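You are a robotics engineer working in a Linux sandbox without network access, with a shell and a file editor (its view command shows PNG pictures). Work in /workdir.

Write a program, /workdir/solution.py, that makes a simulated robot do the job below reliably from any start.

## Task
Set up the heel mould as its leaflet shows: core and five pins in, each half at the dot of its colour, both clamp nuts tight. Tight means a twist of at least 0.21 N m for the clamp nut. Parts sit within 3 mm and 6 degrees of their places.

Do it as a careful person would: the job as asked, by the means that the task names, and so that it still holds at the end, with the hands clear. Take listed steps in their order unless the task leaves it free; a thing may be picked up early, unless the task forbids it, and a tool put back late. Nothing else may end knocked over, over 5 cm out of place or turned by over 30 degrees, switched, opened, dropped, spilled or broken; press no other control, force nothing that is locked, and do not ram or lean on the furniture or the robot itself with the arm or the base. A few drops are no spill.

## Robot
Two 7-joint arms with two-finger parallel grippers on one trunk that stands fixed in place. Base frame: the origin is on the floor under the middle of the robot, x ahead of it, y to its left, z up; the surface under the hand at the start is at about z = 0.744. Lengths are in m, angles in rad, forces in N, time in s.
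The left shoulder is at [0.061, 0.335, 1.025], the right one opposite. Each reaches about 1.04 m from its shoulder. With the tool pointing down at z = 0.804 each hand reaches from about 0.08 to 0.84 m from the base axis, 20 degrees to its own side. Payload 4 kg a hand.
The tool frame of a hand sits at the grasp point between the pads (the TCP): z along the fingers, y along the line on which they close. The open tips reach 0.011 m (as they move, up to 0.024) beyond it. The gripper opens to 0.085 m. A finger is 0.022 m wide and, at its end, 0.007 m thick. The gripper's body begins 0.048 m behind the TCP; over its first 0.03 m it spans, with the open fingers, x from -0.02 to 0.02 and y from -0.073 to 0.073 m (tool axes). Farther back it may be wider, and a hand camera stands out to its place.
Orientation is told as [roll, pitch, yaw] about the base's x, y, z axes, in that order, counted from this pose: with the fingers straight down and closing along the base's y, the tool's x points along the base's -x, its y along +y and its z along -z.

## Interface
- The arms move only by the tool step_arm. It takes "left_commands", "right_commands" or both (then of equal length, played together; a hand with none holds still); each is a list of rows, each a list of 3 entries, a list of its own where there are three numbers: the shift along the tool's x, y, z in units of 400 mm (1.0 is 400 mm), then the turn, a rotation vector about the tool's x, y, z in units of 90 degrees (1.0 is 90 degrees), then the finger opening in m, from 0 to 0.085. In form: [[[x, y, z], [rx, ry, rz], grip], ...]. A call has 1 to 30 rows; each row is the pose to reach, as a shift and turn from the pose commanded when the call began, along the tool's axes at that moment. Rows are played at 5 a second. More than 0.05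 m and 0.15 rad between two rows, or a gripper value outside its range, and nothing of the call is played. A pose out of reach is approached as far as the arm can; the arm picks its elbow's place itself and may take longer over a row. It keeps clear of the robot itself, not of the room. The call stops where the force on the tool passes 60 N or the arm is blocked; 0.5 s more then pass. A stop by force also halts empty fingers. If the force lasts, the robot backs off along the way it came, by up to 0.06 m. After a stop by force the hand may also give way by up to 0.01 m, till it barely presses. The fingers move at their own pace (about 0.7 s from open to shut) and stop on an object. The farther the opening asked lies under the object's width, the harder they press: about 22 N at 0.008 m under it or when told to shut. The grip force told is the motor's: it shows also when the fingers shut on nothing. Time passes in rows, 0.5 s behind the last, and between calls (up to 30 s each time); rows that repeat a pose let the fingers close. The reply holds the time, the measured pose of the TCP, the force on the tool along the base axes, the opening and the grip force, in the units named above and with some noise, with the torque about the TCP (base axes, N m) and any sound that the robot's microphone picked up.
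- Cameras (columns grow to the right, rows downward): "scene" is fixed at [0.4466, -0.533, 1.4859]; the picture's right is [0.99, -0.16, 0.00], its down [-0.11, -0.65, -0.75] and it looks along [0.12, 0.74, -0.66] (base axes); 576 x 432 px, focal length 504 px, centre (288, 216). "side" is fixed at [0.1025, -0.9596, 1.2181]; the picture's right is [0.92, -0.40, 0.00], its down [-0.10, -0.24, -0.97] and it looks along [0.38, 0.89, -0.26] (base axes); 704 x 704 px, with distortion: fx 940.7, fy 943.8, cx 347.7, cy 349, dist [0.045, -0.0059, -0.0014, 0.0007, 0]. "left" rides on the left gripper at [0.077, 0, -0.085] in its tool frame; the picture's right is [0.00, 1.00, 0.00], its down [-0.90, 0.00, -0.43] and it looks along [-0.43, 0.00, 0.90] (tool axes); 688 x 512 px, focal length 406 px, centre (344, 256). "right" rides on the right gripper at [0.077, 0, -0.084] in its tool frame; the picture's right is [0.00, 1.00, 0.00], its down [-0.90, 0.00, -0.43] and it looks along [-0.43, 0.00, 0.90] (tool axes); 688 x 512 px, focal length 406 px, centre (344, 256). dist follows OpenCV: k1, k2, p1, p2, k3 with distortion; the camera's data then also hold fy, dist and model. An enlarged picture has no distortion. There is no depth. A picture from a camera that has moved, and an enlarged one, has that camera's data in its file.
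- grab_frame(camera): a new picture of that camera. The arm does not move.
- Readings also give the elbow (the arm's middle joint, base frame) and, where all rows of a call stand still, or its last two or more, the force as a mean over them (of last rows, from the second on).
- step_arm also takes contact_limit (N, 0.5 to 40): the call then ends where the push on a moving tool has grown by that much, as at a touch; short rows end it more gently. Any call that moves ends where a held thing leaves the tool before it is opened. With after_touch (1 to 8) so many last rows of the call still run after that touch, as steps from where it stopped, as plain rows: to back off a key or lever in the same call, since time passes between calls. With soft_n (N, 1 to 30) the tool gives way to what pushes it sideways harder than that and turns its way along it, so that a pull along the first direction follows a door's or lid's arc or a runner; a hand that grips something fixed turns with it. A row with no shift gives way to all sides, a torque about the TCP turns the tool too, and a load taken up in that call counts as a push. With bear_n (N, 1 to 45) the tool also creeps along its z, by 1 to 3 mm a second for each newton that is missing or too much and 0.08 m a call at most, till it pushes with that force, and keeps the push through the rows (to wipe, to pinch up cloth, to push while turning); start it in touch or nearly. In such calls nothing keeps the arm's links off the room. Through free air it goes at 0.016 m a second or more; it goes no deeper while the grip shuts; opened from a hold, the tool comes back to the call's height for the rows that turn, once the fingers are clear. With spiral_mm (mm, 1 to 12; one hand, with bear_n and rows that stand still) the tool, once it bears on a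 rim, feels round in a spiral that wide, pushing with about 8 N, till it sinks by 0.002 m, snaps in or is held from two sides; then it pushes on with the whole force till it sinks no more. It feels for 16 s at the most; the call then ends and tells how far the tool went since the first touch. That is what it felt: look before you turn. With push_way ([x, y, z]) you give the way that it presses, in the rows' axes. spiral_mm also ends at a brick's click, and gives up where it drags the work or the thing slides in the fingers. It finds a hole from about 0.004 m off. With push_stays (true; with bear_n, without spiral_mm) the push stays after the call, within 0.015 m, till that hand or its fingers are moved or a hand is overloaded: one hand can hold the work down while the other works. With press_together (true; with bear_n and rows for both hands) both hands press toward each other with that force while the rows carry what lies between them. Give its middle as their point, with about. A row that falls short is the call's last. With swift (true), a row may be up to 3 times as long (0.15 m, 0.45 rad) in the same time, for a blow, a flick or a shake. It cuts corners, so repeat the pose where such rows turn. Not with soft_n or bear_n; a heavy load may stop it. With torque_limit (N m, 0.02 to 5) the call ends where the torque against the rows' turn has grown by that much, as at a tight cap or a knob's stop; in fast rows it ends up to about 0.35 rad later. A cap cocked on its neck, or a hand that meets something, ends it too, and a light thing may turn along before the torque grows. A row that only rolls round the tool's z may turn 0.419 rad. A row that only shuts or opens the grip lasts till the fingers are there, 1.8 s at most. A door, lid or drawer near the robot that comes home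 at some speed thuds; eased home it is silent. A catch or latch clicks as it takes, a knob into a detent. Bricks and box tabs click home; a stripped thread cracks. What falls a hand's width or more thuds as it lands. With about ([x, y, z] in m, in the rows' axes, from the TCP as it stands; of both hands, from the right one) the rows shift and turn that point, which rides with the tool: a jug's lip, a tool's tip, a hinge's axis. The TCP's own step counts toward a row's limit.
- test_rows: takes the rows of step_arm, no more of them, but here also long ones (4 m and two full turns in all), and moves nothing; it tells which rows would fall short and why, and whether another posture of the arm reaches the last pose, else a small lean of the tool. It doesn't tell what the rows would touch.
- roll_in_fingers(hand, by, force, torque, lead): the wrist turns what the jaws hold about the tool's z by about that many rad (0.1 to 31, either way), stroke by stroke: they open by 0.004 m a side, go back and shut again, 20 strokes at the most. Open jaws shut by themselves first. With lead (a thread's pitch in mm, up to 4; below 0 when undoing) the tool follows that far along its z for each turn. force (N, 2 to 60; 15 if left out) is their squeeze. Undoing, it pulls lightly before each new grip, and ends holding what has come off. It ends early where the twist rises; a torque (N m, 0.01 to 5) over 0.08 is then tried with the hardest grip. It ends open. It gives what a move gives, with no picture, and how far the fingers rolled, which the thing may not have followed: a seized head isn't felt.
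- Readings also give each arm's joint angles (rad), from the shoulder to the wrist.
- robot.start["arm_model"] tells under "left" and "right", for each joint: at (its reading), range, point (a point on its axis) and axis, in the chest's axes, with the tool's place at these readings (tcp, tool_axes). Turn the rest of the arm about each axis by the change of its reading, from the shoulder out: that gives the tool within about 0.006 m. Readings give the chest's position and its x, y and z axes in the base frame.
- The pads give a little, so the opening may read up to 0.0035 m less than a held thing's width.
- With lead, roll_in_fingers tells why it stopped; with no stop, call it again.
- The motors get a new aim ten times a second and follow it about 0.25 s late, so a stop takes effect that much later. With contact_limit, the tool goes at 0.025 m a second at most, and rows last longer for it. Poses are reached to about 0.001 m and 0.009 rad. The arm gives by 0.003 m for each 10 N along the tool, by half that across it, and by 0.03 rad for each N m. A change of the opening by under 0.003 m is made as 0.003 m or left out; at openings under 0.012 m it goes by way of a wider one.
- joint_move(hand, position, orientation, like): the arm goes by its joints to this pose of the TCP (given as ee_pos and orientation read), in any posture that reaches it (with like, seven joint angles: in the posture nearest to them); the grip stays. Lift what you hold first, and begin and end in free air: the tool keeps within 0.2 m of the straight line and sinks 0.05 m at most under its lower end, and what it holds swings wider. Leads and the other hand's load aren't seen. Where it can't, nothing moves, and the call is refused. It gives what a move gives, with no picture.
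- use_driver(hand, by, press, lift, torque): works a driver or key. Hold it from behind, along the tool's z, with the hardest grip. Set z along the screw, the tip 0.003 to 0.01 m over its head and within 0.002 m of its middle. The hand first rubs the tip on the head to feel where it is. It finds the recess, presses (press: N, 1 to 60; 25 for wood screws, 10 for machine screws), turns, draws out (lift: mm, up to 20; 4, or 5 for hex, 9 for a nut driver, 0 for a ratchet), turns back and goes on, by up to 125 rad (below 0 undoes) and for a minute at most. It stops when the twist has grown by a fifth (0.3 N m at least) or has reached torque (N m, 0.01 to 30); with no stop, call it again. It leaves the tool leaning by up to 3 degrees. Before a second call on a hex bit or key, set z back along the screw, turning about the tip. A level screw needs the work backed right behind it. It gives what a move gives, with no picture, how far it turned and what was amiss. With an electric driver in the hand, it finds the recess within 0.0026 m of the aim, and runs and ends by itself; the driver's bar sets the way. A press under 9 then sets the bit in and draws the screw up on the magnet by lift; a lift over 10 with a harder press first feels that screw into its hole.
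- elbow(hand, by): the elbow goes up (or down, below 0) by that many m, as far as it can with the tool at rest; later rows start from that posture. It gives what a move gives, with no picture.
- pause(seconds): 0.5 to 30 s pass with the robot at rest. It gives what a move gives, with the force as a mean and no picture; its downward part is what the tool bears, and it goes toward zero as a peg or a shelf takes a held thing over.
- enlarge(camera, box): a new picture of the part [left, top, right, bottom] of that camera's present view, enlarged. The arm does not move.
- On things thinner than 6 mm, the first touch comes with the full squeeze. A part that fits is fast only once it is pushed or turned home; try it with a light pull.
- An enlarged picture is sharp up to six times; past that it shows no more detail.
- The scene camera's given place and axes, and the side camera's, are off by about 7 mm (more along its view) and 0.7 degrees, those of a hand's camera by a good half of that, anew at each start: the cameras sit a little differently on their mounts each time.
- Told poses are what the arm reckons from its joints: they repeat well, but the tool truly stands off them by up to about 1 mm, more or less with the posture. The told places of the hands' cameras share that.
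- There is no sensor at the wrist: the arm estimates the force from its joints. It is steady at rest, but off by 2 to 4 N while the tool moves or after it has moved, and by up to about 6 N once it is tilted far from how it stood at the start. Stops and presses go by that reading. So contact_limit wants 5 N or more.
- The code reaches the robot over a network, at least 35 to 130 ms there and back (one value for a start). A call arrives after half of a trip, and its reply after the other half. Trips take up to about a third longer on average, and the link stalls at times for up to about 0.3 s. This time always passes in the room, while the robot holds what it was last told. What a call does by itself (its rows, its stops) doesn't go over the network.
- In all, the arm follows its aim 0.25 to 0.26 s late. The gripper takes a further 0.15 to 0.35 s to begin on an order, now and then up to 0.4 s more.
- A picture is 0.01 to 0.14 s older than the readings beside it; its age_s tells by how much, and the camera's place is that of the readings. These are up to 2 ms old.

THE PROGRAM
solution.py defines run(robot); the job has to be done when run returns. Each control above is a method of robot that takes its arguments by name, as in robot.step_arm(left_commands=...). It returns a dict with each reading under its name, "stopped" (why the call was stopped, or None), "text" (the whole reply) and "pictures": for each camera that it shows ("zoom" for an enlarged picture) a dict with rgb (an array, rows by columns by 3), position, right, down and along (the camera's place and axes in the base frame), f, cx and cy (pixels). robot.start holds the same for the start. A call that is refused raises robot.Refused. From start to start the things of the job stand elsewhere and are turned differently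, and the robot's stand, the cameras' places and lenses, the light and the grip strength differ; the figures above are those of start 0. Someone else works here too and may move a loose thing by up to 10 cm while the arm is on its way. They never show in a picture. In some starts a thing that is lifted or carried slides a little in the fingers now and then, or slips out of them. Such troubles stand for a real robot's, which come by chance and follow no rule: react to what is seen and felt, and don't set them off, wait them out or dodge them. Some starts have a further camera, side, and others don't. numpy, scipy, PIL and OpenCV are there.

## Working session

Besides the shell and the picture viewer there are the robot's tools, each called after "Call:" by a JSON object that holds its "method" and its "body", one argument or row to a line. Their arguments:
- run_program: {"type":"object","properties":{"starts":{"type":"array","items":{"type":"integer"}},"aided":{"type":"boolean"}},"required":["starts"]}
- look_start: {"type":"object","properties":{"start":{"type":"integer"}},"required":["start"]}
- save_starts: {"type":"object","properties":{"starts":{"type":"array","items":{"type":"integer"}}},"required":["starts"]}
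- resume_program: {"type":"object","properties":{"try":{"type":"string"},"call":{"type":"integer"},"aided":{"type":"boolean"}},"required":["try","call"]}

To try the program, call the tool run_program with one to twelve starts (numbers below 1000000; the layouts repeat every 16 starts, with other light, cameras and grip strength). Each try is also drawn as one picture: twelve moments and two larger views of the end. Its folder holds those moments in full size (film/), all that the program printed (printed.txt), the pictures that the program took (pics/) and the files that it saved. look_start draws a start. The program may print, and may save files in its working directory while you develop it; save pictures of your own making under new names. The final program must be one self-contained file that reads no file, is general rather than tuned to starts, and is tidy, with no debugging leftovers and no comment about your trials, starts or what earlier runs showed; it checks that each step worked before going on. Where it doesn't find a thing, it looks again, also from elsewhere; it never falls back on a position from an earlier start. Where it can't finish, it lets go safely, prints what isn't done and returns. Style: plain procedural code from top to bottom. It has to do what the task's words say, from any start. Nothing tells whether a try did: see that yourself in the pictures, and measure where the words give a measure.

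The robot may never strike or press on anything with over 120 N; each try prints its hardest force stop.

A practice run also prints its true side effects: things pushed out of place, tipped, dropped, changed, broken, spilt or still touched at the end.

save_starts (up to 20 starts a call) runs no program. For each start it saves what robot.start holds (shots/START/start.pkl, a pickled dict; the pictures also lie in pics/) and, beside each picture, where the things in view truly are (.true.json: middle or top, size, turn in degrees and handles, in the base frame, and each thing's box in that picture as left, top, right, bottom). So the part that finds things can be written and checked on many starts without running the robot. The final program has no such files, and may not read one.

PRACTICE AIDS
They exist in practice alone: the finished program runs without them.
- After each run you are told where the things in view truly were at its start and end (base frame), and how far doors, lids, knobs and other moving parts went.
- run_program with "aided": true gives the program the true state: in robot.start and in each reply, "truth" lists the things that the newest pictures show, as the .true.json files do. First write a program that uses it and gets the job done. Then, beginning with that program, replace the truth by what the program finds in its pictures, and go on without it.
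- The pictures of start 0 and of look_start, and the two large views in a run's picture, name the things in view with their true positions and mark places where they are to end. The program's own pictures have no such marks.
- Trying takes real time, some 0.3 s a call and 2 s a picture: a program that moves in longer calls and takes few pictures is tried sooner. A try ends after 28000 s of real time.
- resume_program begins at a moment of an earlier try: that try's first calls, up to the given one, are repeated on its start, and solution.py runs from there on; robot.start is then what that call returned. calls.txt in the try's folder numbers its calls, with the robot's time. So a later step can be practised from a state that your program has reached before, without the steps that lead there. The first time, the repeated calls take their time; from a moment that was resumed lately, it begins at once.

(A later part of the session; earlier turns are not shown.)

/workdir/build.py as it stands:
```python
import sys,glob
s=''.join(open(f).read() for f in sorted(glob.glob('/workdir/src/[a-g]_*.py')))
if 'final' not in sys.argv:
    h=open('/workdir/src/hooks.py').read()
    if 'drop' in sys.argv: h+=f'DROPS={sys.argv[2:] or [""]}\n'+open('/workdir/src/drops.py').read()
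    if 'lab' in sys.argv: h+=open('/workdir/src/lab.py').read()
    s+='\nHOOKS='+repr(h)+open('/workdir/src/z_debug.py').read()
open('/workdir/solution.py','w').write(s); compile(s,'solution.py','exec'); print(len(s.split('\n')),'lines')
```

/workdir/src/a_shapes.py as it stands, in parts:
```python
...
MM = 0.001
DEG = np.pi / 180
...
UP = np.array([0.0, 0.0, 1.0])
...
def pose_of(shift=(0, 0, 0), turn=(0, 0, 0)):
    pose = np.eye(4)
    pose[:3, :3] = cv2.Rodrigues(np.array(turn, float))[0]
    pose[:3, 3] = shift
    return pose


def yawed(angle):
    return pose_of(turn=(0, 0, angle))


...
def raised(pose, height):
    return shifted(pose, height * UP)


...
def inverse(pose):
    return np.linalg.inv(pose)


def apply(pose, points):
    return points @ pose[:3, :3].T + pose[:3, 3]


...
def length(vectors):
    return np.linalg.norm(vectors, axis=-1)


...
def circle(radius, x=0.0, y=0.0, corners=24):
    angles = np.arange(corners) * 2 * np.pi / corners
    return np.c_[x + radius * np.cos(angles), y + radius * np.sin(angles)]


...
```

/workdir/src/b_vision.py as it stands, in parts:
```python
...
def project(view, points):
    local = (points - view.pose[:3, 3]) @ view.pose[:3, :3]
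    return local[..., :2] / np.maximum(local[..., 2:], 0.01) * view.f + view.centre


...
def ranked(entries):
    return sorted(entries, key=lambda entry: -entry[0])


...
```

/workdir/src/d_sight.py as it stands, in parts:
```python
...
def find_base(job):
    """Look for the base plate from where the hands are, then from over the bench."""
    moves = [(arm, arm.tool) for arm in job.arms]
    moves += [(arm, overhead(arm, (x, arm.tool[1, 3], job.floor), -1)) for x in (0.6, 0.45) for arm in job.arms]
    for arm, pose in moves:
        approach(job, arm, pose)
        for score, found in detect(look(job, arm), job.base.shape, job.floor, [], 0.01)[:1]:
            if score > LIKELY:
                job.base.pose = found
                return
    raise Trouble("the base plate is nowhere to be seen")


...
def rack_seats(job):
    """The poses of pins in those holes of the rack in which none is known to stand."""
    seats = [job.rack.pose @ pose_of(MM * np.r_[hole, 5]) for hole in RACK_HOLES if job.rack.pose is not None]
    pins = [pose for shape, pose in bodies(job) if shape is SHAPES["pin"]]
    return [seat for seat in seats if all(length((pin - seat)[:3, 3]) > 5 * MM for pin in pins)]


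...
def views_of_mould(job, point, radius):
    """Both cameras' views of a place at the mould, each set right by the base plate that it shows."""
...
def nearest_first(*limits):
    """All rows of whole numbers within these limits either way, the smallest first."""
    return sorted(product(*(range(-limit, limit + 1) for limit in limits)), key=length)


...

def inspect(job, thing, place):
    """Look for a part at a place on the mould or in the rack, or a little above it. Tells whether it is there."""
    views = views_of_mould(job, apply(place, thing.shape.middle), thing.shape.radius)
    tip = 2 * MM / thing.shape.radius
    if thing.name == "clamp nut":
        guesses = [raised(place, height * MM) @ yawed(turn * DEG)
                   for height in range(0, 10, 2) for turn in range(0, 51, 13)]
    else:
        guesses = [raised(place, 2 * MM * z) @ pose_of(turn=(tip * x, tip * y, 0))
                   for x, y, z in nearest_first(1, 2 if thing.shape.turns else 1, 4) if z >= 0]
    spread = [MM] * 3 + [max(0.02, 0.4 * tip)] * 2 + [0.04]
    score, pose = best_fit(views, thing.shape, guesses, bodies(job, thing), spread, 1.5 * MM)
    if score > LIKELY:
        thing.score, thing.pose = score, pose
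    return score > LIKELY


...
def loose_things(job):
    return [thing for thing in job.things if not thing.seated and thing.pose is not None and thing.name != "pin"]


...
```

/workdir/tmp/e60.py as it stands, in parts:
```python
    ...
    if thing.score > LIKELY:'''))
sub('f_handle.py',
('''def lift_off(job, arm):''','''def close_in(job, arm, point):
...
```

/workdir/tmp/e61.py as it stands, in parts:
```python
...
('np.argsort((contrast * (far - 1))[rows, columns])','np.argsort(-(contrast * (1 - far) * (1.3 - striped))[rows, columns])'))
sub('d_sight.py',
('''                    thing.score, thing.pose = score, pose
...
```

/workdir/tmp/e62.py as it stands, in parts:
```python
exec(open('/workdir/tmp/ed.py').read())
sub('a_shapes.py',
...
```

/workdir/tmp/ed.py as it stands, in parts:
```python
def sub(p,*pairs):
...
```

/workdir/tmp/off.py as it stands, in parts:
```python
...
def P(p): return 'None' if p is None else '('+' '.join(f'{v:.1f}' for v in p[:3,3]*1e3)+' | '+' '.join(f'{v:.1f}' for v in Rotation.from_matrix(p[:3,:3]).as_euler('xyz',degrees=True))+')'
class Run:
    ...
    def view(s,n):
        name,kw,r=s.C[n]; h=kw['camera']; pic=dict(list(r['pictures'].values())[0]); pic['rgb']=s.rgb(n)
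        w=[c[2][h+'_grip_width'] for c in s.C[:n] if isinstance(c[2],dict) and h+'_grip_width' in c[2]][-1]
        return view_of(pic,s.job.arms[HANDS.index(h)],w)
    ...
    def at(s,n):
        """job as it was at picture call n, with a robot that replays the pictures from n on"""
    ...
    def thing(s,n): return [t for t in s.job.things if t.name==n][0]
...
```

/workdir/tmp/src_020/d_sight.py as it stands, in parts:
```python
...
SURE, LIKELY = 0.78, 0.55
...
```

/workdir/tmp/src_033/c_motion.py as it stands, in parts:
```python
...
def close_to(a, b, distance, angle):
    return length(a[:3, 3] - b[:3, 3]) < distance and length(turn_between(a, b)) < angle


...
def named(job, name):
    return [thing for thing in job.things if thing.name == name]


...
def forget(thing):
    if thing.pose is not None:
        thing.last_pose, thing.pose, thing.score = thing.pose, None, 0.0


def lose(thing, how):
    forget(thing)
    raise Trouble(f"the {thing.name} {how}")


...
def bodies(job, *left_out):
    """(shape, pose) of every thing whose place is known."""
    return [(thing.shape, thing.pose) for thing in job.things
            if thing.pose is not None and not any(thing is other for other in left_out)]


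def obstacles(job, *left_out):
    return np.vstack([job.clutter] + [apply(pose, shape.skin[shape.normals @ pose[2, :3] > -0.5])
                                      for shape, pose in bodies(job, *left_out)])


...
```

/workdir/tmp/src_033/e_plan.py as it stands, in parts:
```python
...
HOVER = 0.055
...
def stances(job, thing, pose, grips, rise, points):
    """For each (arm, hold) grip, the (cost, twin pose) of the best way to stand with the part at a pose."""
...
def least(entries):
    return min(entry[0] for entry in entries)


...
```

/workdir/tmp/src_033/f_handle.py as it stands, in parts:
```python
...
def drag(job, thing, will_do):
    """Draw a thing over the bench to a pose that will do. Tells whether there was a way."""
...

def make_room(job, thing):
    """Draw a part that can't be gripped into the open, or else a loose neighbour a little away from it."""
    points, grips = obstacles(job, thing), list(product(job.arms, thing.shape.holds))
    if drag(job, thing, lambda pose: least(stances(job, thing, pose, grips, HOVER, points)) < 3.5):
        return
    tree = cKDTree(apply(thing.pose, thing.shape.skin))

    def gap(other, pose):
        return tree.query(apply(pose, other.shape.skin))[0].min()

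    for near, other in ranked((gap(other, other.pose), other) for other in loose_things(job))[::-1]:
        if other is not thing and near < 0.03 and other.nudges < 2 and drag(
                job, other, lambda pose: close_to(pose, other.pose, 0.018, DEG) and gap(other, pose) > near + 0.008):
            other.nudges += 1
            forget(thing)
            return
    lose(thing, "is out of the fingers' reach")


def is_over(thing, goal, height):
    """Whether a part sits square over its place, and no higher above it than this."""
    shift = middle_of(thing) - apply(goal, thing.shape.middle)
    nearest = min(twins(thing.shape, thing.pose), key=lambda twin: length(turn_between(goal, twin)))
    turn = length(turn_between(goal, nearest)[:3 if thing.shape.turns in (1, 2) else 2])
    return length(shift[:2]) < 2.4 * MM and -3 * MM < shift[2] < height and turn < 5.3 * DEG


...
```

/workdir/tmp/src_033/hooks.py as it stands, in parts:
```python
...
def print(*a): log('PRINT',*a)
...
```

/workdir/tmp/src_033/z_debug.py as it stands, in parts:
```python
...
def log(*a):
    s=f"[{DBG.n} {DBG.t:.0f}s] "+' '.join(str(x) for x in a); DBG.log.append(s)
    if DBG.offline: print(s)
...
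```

```bash
cd /workdir && export OMP_NUM_THREADS=1 OPENBLAS_NUM_THREADS=1; grep -E "DROP pin|LINES|PRINT|TRACED|inspect pin False 0.[3-9]|SOUGHT pin" runs/030_start11/log.txt | cut -c1-250 | head -40
```

```text
[175 253s]  DROP pin 3 6 (8.1 67.3 72.7 | -0.1 -0.1 160.4)
[250 340s]  LINES [(4.0, [659.0, -136.0, 767.0], 0.0), (3.8, [511.0, -27.0, 770.0], 0.0), (3.3, [564.0, -9.0, 770.0], 0.0)]
[255 353s]  TRACED 0.89 (670.5 -147.4 766.5 | -131.0 90.0 0.0) err [ 0.7 -1.1  0.5] tilt 90 yaw -139.0
[255 353s]  SOUGHT pin 0.89 (670.5 -147.4 766.5 | -131.0 90.0 0.0) err [ 0.7 -1.1  0.5] tilt 90 yaw -139.0
[286 425s]  TRACED 0.86 (329.2 10.2 744.3 | -0.0 90.0 0.0) err [ 0.2 -0.8  0.3] tilt 90 yaw 90.0
[350 515s]  SOUGHT pin 0.85 (773.7 -67.3 747.6 | 0.5 -0.6 76.1) err [-0.3 -0.5  0.6] tilt 0 yaw -104.0
[389 579s]  DROP pin 1 8 (-58.9 132.5 73.1 | -0.1 0.9 -68.8)
[458 662s]  LINES [(6.7, [740.0, -85.0, 744.0], 0.0), (3.8, [512.0, -27.0, 770.0], 0.0), (3.3, [565.0, -8.0, 770.0], 0.0)]
[463 676s]  TRACED 0.9 (748.9 -97.2 744.3 | -122.0 90.0 0.0) err [-0.  -1.5  0.3] tilt 90 yaw -147.0
[463 676s]  SOUGHT pin 0.9 (748.9 -97.2 744.3 | -122.0 90.0 0.0) err [-0.  -1.5  0.3] tilt 90 yaw -147.0
[488 738s]  TRACED 0.85 (403.0 -48.7 744.3 | 150.0 90.0 0.0) err [-0.  -1.2  0.3] tilt 90 yaw -60.0
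[548 806s]  SOUGHT pin 0.93 (774.2 -68.4 747.7 | -0.2 -0.7 76.0) err [-0.9 -0.6  0.7] tilt 0 yaw 13.0
[587 865s]  DROP pin 3 8 (-21.8 114.9 73.4 | -0.2 -0.9 -81.2)
[656 952s]  LINES [(4.6, [726.0, -143.0, 747.0], 0.2), (3.8, [514.0, -27.0, 770.0], 0.0), (3.3, [564.0, -7.0, 770.0], 0.0)]
[661 964s]  TRACED 0.89 (736.9 -135.9 749.0 | -180.0 80.0 44.0) err [ 0.3 -1.1  2.4] tilt 90 yaw -49.0
[661 964s]  SOUGHT pin 0.89 (736.9 -135.9 749.0 | -180.0 80.0 44.0) err [ 0.3 -1.1  2.4] tilt 90 yaw -49.0
[689 1042s]  inspect pin False 0.87 (1.3 0.5 0.1 | -5.9 -1.5 0.1) err [-0.4 -0.3  0.5] tilt 7 yaw 121.0
[740 1100s]  LINES [(5.3, [725.0, -144.0, 744.0], 0.0), (3.7, [512.0, -27.0, 770.0], 0.0), (3.2, [565.0, -8.0, 770.0], 0.0)]
[745 1112s]  TRACED 0.88 (737.3 -135.6 744.3 | 137.0 90.0 0.0) err [ 0.3 -0.8  0.3] tilt 90 yaw -49.0
[745 1112s]  SOUGHT pin 0.88 (737.3 -135.6 744.3 | 137.0 90.0 0.0) err [ 0.3 -0.8  0.3] tilt 90 yaw -49.0
[780 1190s]  TRACED 0.84 (406.0 19.6 744.3 | -0.0 90.0 0.0) err [ 0.  -0.4  0.3] tilt 90 yaw -90.0
[830 1254s]  inspect pin False 0.83 (1.3 0.0 0.1 | -7.3 -1.7 0.1) err [-1.  -0.2  0.5] tilt 7 yaw 121.0
[838 1254s]  SOUGHT pin 0.91 (770.3 -133.2 747.6 | 0.0 -0.6 75.3) err [-0.7 -0.4  0.6] tilt 0 yaw -121.0
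[871 1303s]  DROP pin 0 7 (7.3 134.5 13.9 | -0.0 -0.4 -69.9)
[894 1336s]  inspect pin False 0.87 (0.8 0.2 -0.1 | -7.2 -0.7 0.0) err [-1.2 -0.1  0.3] tilt 7 yaw 121.0
[898 1336s]  inspect pin False 0.5 (0.9 0.7 5.7 | -3.6 6.4 -0.2) err [-2.1 -2.5  0.1] tilt 22 yaw 79.0
[945 1394s]  LINES [(3.8, [512.0, -27.0, 770.0], 0.0), (3.1, [564.0, -9.0, 770.0], 0.0), (2.7, [507.0, -10.0, 758.0], 1.0)]
[953 1411s]  TRACED 0.0 None 
[953 1411s]  SOUGHT pin 0.55 (516.5 -12.6 770.4 | 108.0 90.0 0.0) err [ 90.8 -46.8  26.4] tilt 90 yaw -90.0
[970 1452s]  TRACED 0.0 None 
[970 1452s] PRINT the pin wasn't caught by the fingers
[983 1469s]  inspect pin False 0.83 (1.1 0.3 0.7 | -6.9 -0.7 0.1) err [-1.4 -0.1  1.2] tilt 7 yaw 121.0
[987 1469s]  inspect pin False 0.51 (1.5 0.6 8.4 | -4.1 4.5 -0.2) err [-2.4 -2.6  2.9] tilt 22 yaw 79.0
[1034 1527s]  LINES [(1.2, [589.0, -247.0, 767.0], 0.0), (1.0, [506.0, -14.0, 770.0], 0.0), (1.0, [508.0, -70.0, 781.0], 0.8)]
[1041 1543s]  TRACED 0.0 None 
[1052 1562s]  TRACED 0.0 None 
[1052 1562s] PRINT the pin is nowhere to be seen
[1052 1562s] PRINT GAVE UP pin [([-21.0, 18.0, 2.0], 0), ([-21.0, -18.0, 2.0], 0), ([21.0, 1.0, 2.0], 0), ([4.0, 136.0, 3.0], 22), ([40.0, 129.0, -3.0], 7), ([21.0, 1.0, 29.0], 1), ([-24.0, 141.0, -3.0], 0), ([-24.0, 141.0, 13.0], 1), ([-146.0, -221.
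[1066 1587s]  DROP pin 3 7 (27.5 72.6 74.0 | -0.2 5.3 -102.1)
[1092 1620s]  SOUGHT pin 0.7 (763.2 -165.5 747.3 | 1.6 1.7 75.7) err [-0.3 -1.1  0.3] tilt 6 yaw 91.0
```

```bash
cd /workdir && export OMP_NUM_THREADS=1 OPENBLAS_NUM_THREADS=1; grep -E "DROP pin|LINES|PRINT|TRACED|inspect pin|SOUGHT pin|PLAN pin" runs/030_start11/log.txt | sed -n '/^\[1066/,$p' | grep -v "False 0.[012]" | cut -c1-200 | head -24; cat > tmp/e63.py <<'E'
exec(open('/workdir/tmp/ed.py').read())
sub('d_sight.py',
(('def inspect(job, thing, place):','    if score > LIKELY:\n        thing.score, thing.pose = score, pose\n    return score > LIKELY'),'''def poses_at(thing, place):
    """How a part may sit at a place: home, higher or a little tipped, and a pin also jammed in its hole's mouth."""
    if thing.name == "clamp nut":
        return [raised(place, z * MM) @ yawed(turn * DEG) for z in range(0, 10, 2) for turn in range(0, 51, 13)]
    poses = [raised(place, 2 * MM * z) @ pose_of(turn=np.array([x, y, 0]) * 2 * MM / thing.shape.radius)
             for x, y, z in nearest_first(1, 2 if thing.shape.turns else 1, 4) if z >= 0]
    if thing.name == "pin":
        poses += [place @ pose_of(11 * MM * UP, np.r_[tilt, 0] * DEG) @ pose_of(-depth * MM * UP)
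                  for lean, depth in ((15, 7), (22, 5), (30, 3)) for tilt in circle(lean, corners=lean)]
    return poses


def inspect(job, thing, place):
    """Look for a part at a place on the mould or in the rack. Tells whether it is there."""
    views = views_of_mould(job, apply(place, thing.shape.middle), thing.shape.radius)
    spread = [MM] * 3 + [max(0.02, 0.8 * MM / thing.shape.radius)] * 2 + [0.04]
    score, pose = best_fit(views, thing.shape, poses_at(thing, place), bodies(job, thing), spread, 1.5 * MM)
'''))
sub('f_handle.py',
(('def make_room(job, thing):','def is_over('),'''def draw_out(job, thing):
    """Draw a part that can't be gripped into the open. Tells whether there was a way."""
    points, grips = obstacles(job, thing), list(product(job.arms, thing.shape.holds))
    return drag(job, thing, lambda pose: least(stances(job, thing, pose, grips, HOVER, points)) < 3.5)


def make_room(job, thing):
    """Draw a loose neighbour a little away from a part that can't be gripped. Tells whether there was a way."""
    tree = cKDTree(apply(thing.pose, thing.shape.skin))

    def gap(other, pose):
        return tree.query(apply(pose, other.shape.skin))[0].min()

    for near, other in ranked((gap(other, other.pose), other) for other in loose_things(job))[::-1]:
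        if other is not thing and near < 0.03 and other.nudges < 2 and drag(
                job, other, lambda pose: close_to(pose, other.pose, 0.018, DEG) and gap(other, pose) > near + 0.008):
            other.nudges += 1
            forget(thing)
            return True
    return False


'''),
('''        make_room(job, thing)
        return
''','''        remedies = (make_room, draw_out) if thing.name == "pin" else (draw_out, make_room)
        if not any(remedy(job, thing) for remedy in remedies):
            lose(thing, "is out of the fingers' reach")
        return
'''))
E
python3 tmp/e63.py; cat > tmp/t57.py <<'E'
exec(open('/workdir/tmp/off.py').read())
import re
r=Run(30,11); L=open(r.d+'/log.txt').read()
_b=best_fit
def best_fit(*a):
    global B; B=_b(*a); return B
for m in re.finditer(r'\[(\d+) \d+s\]  inspect pin False (0\.[0-5]\d*)',L):
    n=int(m[1])
    if not 880<n<1000: continue
    j=r.at(n-3); v=r.view(n); pin=[t for t in named(j,'pin') if t.pose is None][-1]
    seat=min(rack_seats(j),key=lambda s:length(project(v,apply(s,pin.shape.middle))-v.size/2)); t=time.time()
    print(n,m[2],inspect(j,pin,seat),round(B[0],2),P(inverse(seat)@B[1]),round(time.time()-t,1))
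E
python3 tmp/t57.py
```

```text
[1066 1587s]  DROP pin 3 7 (27.5 72.6 74.0 | -0.2 5.3 -102.1)
[1092 1620s]  inspect pin True 0.7 (-0.2 0.3 -0.3 | 1.6 1.7 0.0) err [-0.3 -1.1  0.3] tilt 6 yaw 91.0
[1092 1620s]  SOUGHT pin 0.7 (763.2 -165.5 747.3 | 1.6 1.7 75.7) err [-0.3 -1.1  0.3] tilt 6 yaw 91.0
[1092 1620s] PLAN pin right final 0.004 (763.7 -165.6 794.0 | 0.6 -9.7 45.6) (610.6 -155.9 806.7 | -0.0 -12.0 55.1)
[1096 1629s] PRINT the pin isn't where it was
[1118 1659s]  inspect pin False 0.86 (1.0 1.7 0.1 | 5.5 -2.5 -0.1) err [-0.5 -0.9  0.7] tilt 6 yaw 91.0
[1118 1659s]  SOUGHT pin 0.86 (762.3 -163.9 747.8 | 5.5 -2.5 75.6) err [-0.5 -0.9  0.7] tilt 6 yaw 91.0
[1118 1659s] PLAN pin right final 0.004 (764.7 -166.2 794.3 | -1.0 6.1 150.5) (610.2 -153.7 806.7 | 0.0 12.0 145.1)
[1144 1691s]  inspect pin True 0.93 (0.1 0.4 -0.4 | -0.2 0.8 -0.0) err [-0.1 -0.9  0.1] tilt 0 yaw 85.0
[1349 2089s] PRINT the blue half won't go in
[1400 2193s] PRINT the blue half won't go in
[1456 2311s] PRINT the blue half won't go in
[1541 2475s] PRINT the blue half won't go in
[1588 2568s] PRINT the blue half won't go in
[1702 2758s] PRINT the blue half won't go in
[1760 2875s] PRINT the blue half won't go in
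[1850 3045s] PRINT the blue half won't go in
[1850 3045s] PRINT GAVE UP blue half [([1.0, 20.0, 44.0], 0)]
[1858 3062s] PRINT Not done: blue half, top plate, sprue bush, clamp nut, clamp nut, tightening the nuts.
898 0.5 True 0.82 (-0.7 1.3 6.2 | 2.4 21.1 0.3) 2.5
902 0.13 False 0.22 (0.6 -1.5 8.6 | -31.7 -6.6 1.9) 2.4
906 0.1 False 0.1 (-0.1 -0.3 0.5 | -0.5 0.8 -0.0) 2.2
910 0.08 False 0.08 (-0.2 0.3 0.7 | 0.9 0.6 0.0) 2.1
987 0.51 True 0.84 (-0.3 1.0 6.7 | 2.2 21.0 0.2) 2.5
991 0.12 False 0.25 (1.2 0.0 7.9 | -28.1 -8.1 2.1) 2.5
995 0.1 False 0.18 (-0.2 -0.9 9.6 | -30.0 13.3 -3.6) 2.2
999 0.06 False 0.06 (0.3 -0.1 0.2 | -0.3 0.2 -0.0) 2.2
```

```bash
cd /workdir && python3 build.py drop pin && cp -r src tmp/src_034
```

```text
2082 lines
```

Call:
{"method": "run_program", "body": {
  "starts": [21,19,34,41,47,43],
  "aided": true
}}

```text
start 21: the program ran to its end; ended at 1113 s after 714 calls; force stops 0; side effects: none; picture: runs/034_start21/film.png
truly, at the start (base frame, m): pocket core middle [0.502, 0.13, 0.76], turned -108.0 degrees; core pin middle [0.818, 0.11, 0.767], turned -93.0 degrees; core pin middle [0.816, 0.078, 0.767], turned -93.0 degrees; core pin middle [0.815, 0.046, 0.767], turned -93.0 degrees; core pin middle [0.813, 0.014, 0.767], turned -93.0 degrees; core pin middle [0.811, -0.018, 0.767], turned -93.0 degrees; chase frame middle [0.694, -0.226, 0.754], turned 7.0 degrees; red dot mould half middle [0.74, 0.169, 0.76], turned -104.0 degrees; blue dot mould half middle [0.848, 0.197, 0.76], turned 73.0 degrees; top plate middle [0.673, 0.314, 0.754], turned -178.0 degrees; sprue bush middle [0.825, -0.209, 0.76], turned -98.0 degrees; clamp nut middle [0.563, -0.057, 0.756], turned 61.0 degrees; clamp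 nut middle [0.497, -0.136, 0.756], turned 84.0 degrees; red block heel middle [0.598, -0.428, 0.77], turned -82.0 degrees; red block heel middle [0.683, -0.434, 0.77], turned -114.0 degrees; gold trim plate middle [0.754, -0.369, 0.751], turned -79.0 degrees
truly, at the end (base frame, m): pocket core middle [0.691, -0.01, 0.77], turned -95.0 degrees; core pin middle [0.709, 0.006, 0.772], turned -50.0 degrees; core pin middle [0.785, 0.069, 0.749], turned -42.0 degrees; core pin middle [0.749, 0.0, 0.771], turned -51.0 degrees; core pin middle [0.783, 0.003, 0.749], turned -73.0 degrees; core pin middle [0.777, 0.008, 0.752], turned 56.0 degrees; chase frame middle [0.694, -0.226, 0.754], turned 7.0 degrees; red dot mould half middle [0.74, 0.169, 0.76], turned -104.0 degrees; blue dot mould half middle [0.848, 0.197, 0.76], turned 73.0 degrees; top plate middle [0.673, 0.314, 0.754], turned -178.0 degrees; sprue bush middle [0.825, -0.209, 0.76], turned -98.0 degrees; clamp nut middle [0.563, -0.057, 0.756], turned 61.0 degrees; clamp nut middle [0.497, -0.136, 0.756], turned 84.0 degrees; red block heel middle [0.598, -0.428, 0.77], turned -82.0 degrees; red block heel middle [0.683, -0.434, 0.77], turned -114.0 degrees; gold trim plate middle [0.754, -0.369, 0.751], turned -79.0 degrees

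start 19: the program ran to its end; ended at 1634 s after 1233 calls; force stops 0; side effects: none; picture: runs/034_start19/film.png
truly, at the start (base frame, m): pocket core middle [0.557, 0.257, 0.745], turned -103.0 degrees; core pin middle [0.758, 0.262, 0.751], turned -83.0 degrees; core pin middle [0.762, 0.23, 0.751], turned -83.0 degrees; core pin middle [0.77, 0.166, 0.751], turned -83.0 degrees; core pin middle [0.774, 0.135, 0.751], turned -83.0 degrees; chase frame middle [0.767, -0.188, 0.738], turned 2.0 degrees; red dot mould half middle [0.661, 0.237, 0.744], turned -113.0 degrees; blue dot mould half middle [0.759, 0.385, 0.744], turned 179.0 degrees; top plate middle [0.574, 0.47, 0.738], turned -51.0 degrees; sprue bush middle [0.54, 0.022, 0.744], turned -138.0 degrees; clamp nut middle [0.461, -0.055, 0.74], turned -54.0 degrees; clamp nut middle [0.45, -0.114, 0.74], turned -169.0 degrees; red block heel middle [0.613, -0.362, 0.754], turned -76.0 degrees; core pin rack middle [0.766, 0.198, 0.739], turned -83.0 degrees
truly, at the end (base frame, m): pocket core middle [0.662, 0.062, 0.755], turned -88.0 degrees; core pin middle [0.679, 0.08, 0.757], turned -132.0 degrees; core pin middle [0.644, 0.079, 0.757], turned 3.0 degrees; core pin middle [0.646, 0.047, 0.756], turned -178.0 degrees; core pin middle [0.68, 0.048, 0.757], turned -141.0 degrees; core pin middle [0.681, 0.06, 0.756], turned -27.0 degrees; chase frame middle [0.767, -0.188, 0.738], turned 2.0 degrees; red dot mould half middle [0.661, 0.237, 0.744], turned -113.0 degrees; blue dot mould half middle [0.759, 0.385, 0.744], turned 179.0 degrees; top plate middle [0.574, 0.47, 0.738], turned -51.0 degrees; sprue bush middle [0.54, 0.022, 0.744], turned -138.0 degrees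; clamp nut middle [0.461, -0.055, 0.74], turned -54.0 degrees; clamp nut middle [0.45, -0.114, 0.74], turned -169.0 degrees; red block heel middle [0.613, -0.362, 0.754], turned -76.0 degrees; red block heel middle [0.698, -0.36, 0.754], turned -108.0 degrees; gold trim plate middle [0.762, -0.288, 0.735], turned -73.0 degrees

start 34: the program ran to its end; ended at 2821 s after 2093 calls; force stops 0; side effects: none; picture: runs/034_start34/film.png
truly, at the start (base frame, m): pocket core middle [0.471, 0.045, 0.756], turned 63.0 degrees; core pin middle [0.759, -0.068, 0.763], turned -87.0 degrees; core pin middle [0.761, -0.1, 0.763], turned -87.0 degrees; core pin middle [0.762, -0.132, 0.763], turned -87.0 degrees; core pin middle [0.764, -0.164, 0.763], turned -87.0 degrees; core pin middle [0.766, -0.196, 0.763], turned -87.0 degrees; chase frame middle [0.646, -0.361, 0.749], turned 81.0 degrees; red dot mould half middle [0.581, 0.036, 0.756], turned 174.0 degrees; blue dot mould half middle [0.781, 0.058, 0.756], turned -168.0 degrees; top plate middle [0.632, 0.241, 0.75], turned -118.0 degrees; sprue bush middle [0.546, -0.15, 0.753], turned 25.0 degrees; clamp nut middle [0.453, -0.262, 0.752], turned 9.0 degrees; clamp nut middle [0.513, -0.408, 0.752], turned -111.0 degrees; red block heel middle [0.534, -0.55, 0.765], turned -84.0 degrees; red block heel middle [0.619, -0.559, 0.765], turned -116.0 degrees; gold trim plate middle [0.691, -0.496, 0.747], turned -81.0 degrees
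truly, at the end (base frame, m): pocket core middle [0.638, -0.135, 0.766], turned -96.0 degrees; core pin middle [0.656, -0.12, 0.768], turned -93.0 degrees; core pin middle [0.635, -0.16, 0.768], turned -22.0 degrees; core pin middle [0.775, -0.147, 0.761], turned -137.0 degrees; core pin middle [0.651, -0.151, 0.768], turned -51.0 degrees; core pin middle [0.619, -0.148, 0.768], turned 145.0 degrees; chase frame middle [0.646, -0.361, 0.749], turned 81.0 degrees; red dot mould half middle [0.581, 0.036, 0.756], turned 174.0 degrees; blue dot mould half middle [0.781, 0.058, 0.756], turned -168.0 degrees; top plate middle [0.632, 0.241, 0.75], turned -118.0 degrees; sprue bush middle [0.546, -0.15, 0.753], turned 25.0 degrees; clamp nut middle [0.453, -0.262, 0.752], turned 9.0 degrees; clamp nut middle [0.513, -0.408, 0.752], turned -111.0 degrees; red block heel middle [0.534, -0.55, 0.765], turned -84.0 degrees; red block heel middle [0.619, -0.559, 0.765], turned -116.0 degrees; gold trim plate middle [0.691, -0.496, 0.747], turned -81.0 degrees

start 41: the program ran to its end; ended at 2070 s after 1282 calls; force stops 0; side effects: none; picture: runs/034_start41/film.png
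truly, at the start (base frame, m): pocket core middle [0.559, 0.199, 0.754], turned -131.0 degrees; core pin middle [0.745, 0.179, 0.761], turned -76.0 degrees; core pin middle [0.753, 0.148, 0.761], turned -76.0 degrees; core pin middle [0.761, 0.117, 0.761], turned -76.0 degrees; core pin middle [0.769, 0.086, 0.761], turned -76.0 degrees; core pin middle [0.777, 0.055, 0.761], turned -76.0 degrees; chase frame middle [0.651, -0.139, 0.748], turned -74.0 degrees; red dot mould half middle [0.549, 0.295, 0.754], turned -15.0 degrees; blue dot mould half middle [0.674, 0.261, 0.754], turned -80.0 degrees; top plate middle [0.641, 0.43, 0.748], turned -5.0 degrees; sprue bush middle [0.827, 0.14, 0.754], turned -172.0 degrees; clamp nut middle [0.479, -0.068, 0.75], turned -141.0 degrees; clamp nut middle [0.541, -0.155, 0.75], turned -127.0 degrees; core pin rack middle [0.761, 0.117, 0.749], turned -76.0 degrees; red block heel middle [0.612, -0.365, 0.764], turned -74.0 degrees
truly, at the end (base frame, m): pocket core middle [0.647, 0.061, 0.764], turned -86.0 degrees; core pin middle [0.663, 0.079, 0.766], turned -86.0 degrees; core pin middle [0.627, 0.077, 0.766], turned 93.0 degrees; core pin middle [0.648, 0.036, 0.766], turned -44.0 degrees; core pin middle [0.664, 0.047, 0.766], turned -27.0 degrees; core pin middle [0.631, 0.045, 0.766], turned -88.0 degrees; chase frame middle [0.651, -0.139, 0.748], turned -74.0 degrees; red dot mould half middle [0.549, 0.295, 0.754], turned -15.0 degrees; blue dot mould half middle [0.674, 0.261, 0.754], turned -80.0 degrees; top plate middle [0.641, 0.43, 0.748], turned -5.0 degrees; sprue bush middle [0.827, 0.14, 0.754], turned -172.0 degrees; clamp nut middle [0.479, -0.068, 0.75], turned -141.0 degrees; clamp nut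 middle [0.541, -0.155, 0.75], turned -127.0 degrees; red block heel middle [0.612, -0.365, 0.764], turned -74.0 degrees; red block heel middle [0.697, -0.36, 0.764], turned -106.0 degrees; gold trim plate middle [0.758, -0.286, 0.745], turned -71.0 degrees

start 47: the program ran to its end; ended at 1669 s after 1141 calls; force stops 0; side effects: none; picture: runs/034_start47/film.png
truly, at the start (base frame, m): pocket core middle [0.48, 0.047, 0.752], turned -112.0 degrees; core pin middle [0.738, 0.171, 0.759], turned -70.0 degrees; core pin middle [0.75, 0.141, 0.759], turned -70.0 degrees; core pin middle [0.761, 0.111, 0.759], turned -70.0 degrees; core pin middle [0.772, 0.081, 0.759], turned -70.0 degrees; core pin middle [0.783, 0.051, 0.759], turned -70.0 degrees; chase frame middle [0.49, -0.273, 0.745], turned -175.0 degrees; red dot mould half middle [0.646, 0.263, 0.752], turned -109.0 degrees; blue dot mould half middle [0.74, 0.28, 0.752], turned 64.0 degrees; top plate middle [0.488, 0.272, 0.746], turned -37.0 degrees; sprue bush middle [0.494, -0.157, 0.752], turned 114.0 degrees; clamp nut middle [0.464, -0.007, 0.748], turned -87.0 degrees; clamp nut middle [0.609, -0.125, 0.748], turned 160.0 degrees; red block heel middle [0.606, -0.374, 0.761], turned -75.0 degrees; red block heel middle [0.691, -0.369, 0.761], turned -107.0 degrees; gold trim plate middle [0.752, -0.295, 0.743], turned -72.0 degrees
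truly, at the end (base frame, m): pocket core middle [0.641, 0.053, 0.762], turned -86.0 degrees; core pin middle [0.657, 0.071, 0.764], turned -87.0 degrees; core pin middle [0.622, 0.068, 0.764], turned 28.0 degrees; core pin middle [0.642, 0.027, 0.764], turned 4.0 degrees; core pin middle [0.657, 0.038, 0.764], turned -57.0 degrees; core pin middle [0.626, 0.036, 0.764], turned -135.0 degrees; chase frame middle [0.49, -0.273, 0.745], turned -175.0 degrees; red dot mould half middle [0.646, 0.263, 0.752], turned -109.0 degrees; blue dot mould half middle [0.74, 0.28, 0.752], turned 64.0 degrees; top plate middle [0.488, 0.272, 0.746], turned -37.0 degrees; sprue bush middle [0.494, -0.157, 0.752], turned 114.0 degrees; clamp nut middle [0.464, -0.007, 0.748], turned -87.0 degrees; clamp nut middle [0.609, -0.125, 0.748], turned 160.0 degrees; red block heel middle [0.606, -0.374, 0.761], turned -75.0 degrees; red block heel middle [0.691, -0.369, 0.761], turned -107.0 degrees; gold trim plate middle [0.752, -0.295, 0.743], turned -72.0 degrees

start 43: the program ran to its end; ended at 2005 s after 1485 calls; force stops 0; side effects: none; picture: runs/034_start43/film.png
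truly, at the start (base frame, m): pocket core middle [0.436, 0.047, 0.755], turned -20.0 degrees; core pin middle [0.774, -0.067, 0.762], turned -104.0 degrees; core pin middle [0.767, -0.098, 0.762], turned -104.0 degrees; core pin middle [0.759, -0.129, 0.762], turned -104.0 degrees; core pin middle [0.752, -0.16, 0.762], turned -104.0 degrees; core pin middle [0.744, -0.191, 0.762], turned -104.0 degrees; chase frame middle [0.613, -0.315, 0.749], turned -14.0 degrees; red dot mould half middle [0.518, -0.023, 0.755], turned -133.0 degrees; blue dot mould half middle [0.732, 0.06, 0.755], turned -113.0 degrees; top plate middle [0.698, 0.245, 0.749], turned 61.0 degrees; sprue bush middle [0.738, -0.421, 0.755], turned -138.0 degrees; clamp nut middle [0.468, -0.122, 0.751], turned 149.0 degrees; clamp nut middle [0.439, -0.273, 0.751], turned -4.0 degrees; red block heel middle [0.534, -0.558, 0.765], turned -83.0 degrees; red block heel middle [0.618, -0.564, 0.765], turned -115.0 degrees; gold trim plate middle [0.689, -0.5, 0.746], turned -80.0 degrees
truly, at the end (base frame, m): pocket core middle [0.63, -0.141, 0.765], turned -95.0 degrees; core pin middle [0.648, -0.125, 0.767], turned 124.0 degrees; core pin middle [0.613, -0.122, 0.767], turned -55.0 degrees; core pin middle [0.627, -0.166, 0.767], turned 168.0 degrees; core pin middle [0.645, -0.157, 0.767], turned -5.0 degrees; core pin middle [0.612, -0.154, 0.767], turned 103.0 degrees; chase frame middle [0.613, -0.315, 0.749], turned -14.0 degrees; red dot mould half middle [0.518, -0.023, 0.755], turned -133.0 degrees; blue dot mould half middle [0.732, 0.06, 0.755], turned -113.0 degrees; top plate middle [0.698, 0.245, 0.749], turned 61.0 degrees; sprue bush middle [0.738, -0.421, 0.755], turned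 -138.0 degrees; clamp nut middle [0.468, -0.122, 0.751], turned 149.0 degrees; clamp nut middle [0.439, -0.273, 0.751], turned -4.0 degrees; red block heel middle [0.534, -0.558, 0.765], turned -83.0 degrees; red block heel middle [0.618, -0.564, 0.765], turned -115.0 degrees; gold trim plate middle [0.689, -0.5, 0.746], turned -80.0 degrees
```

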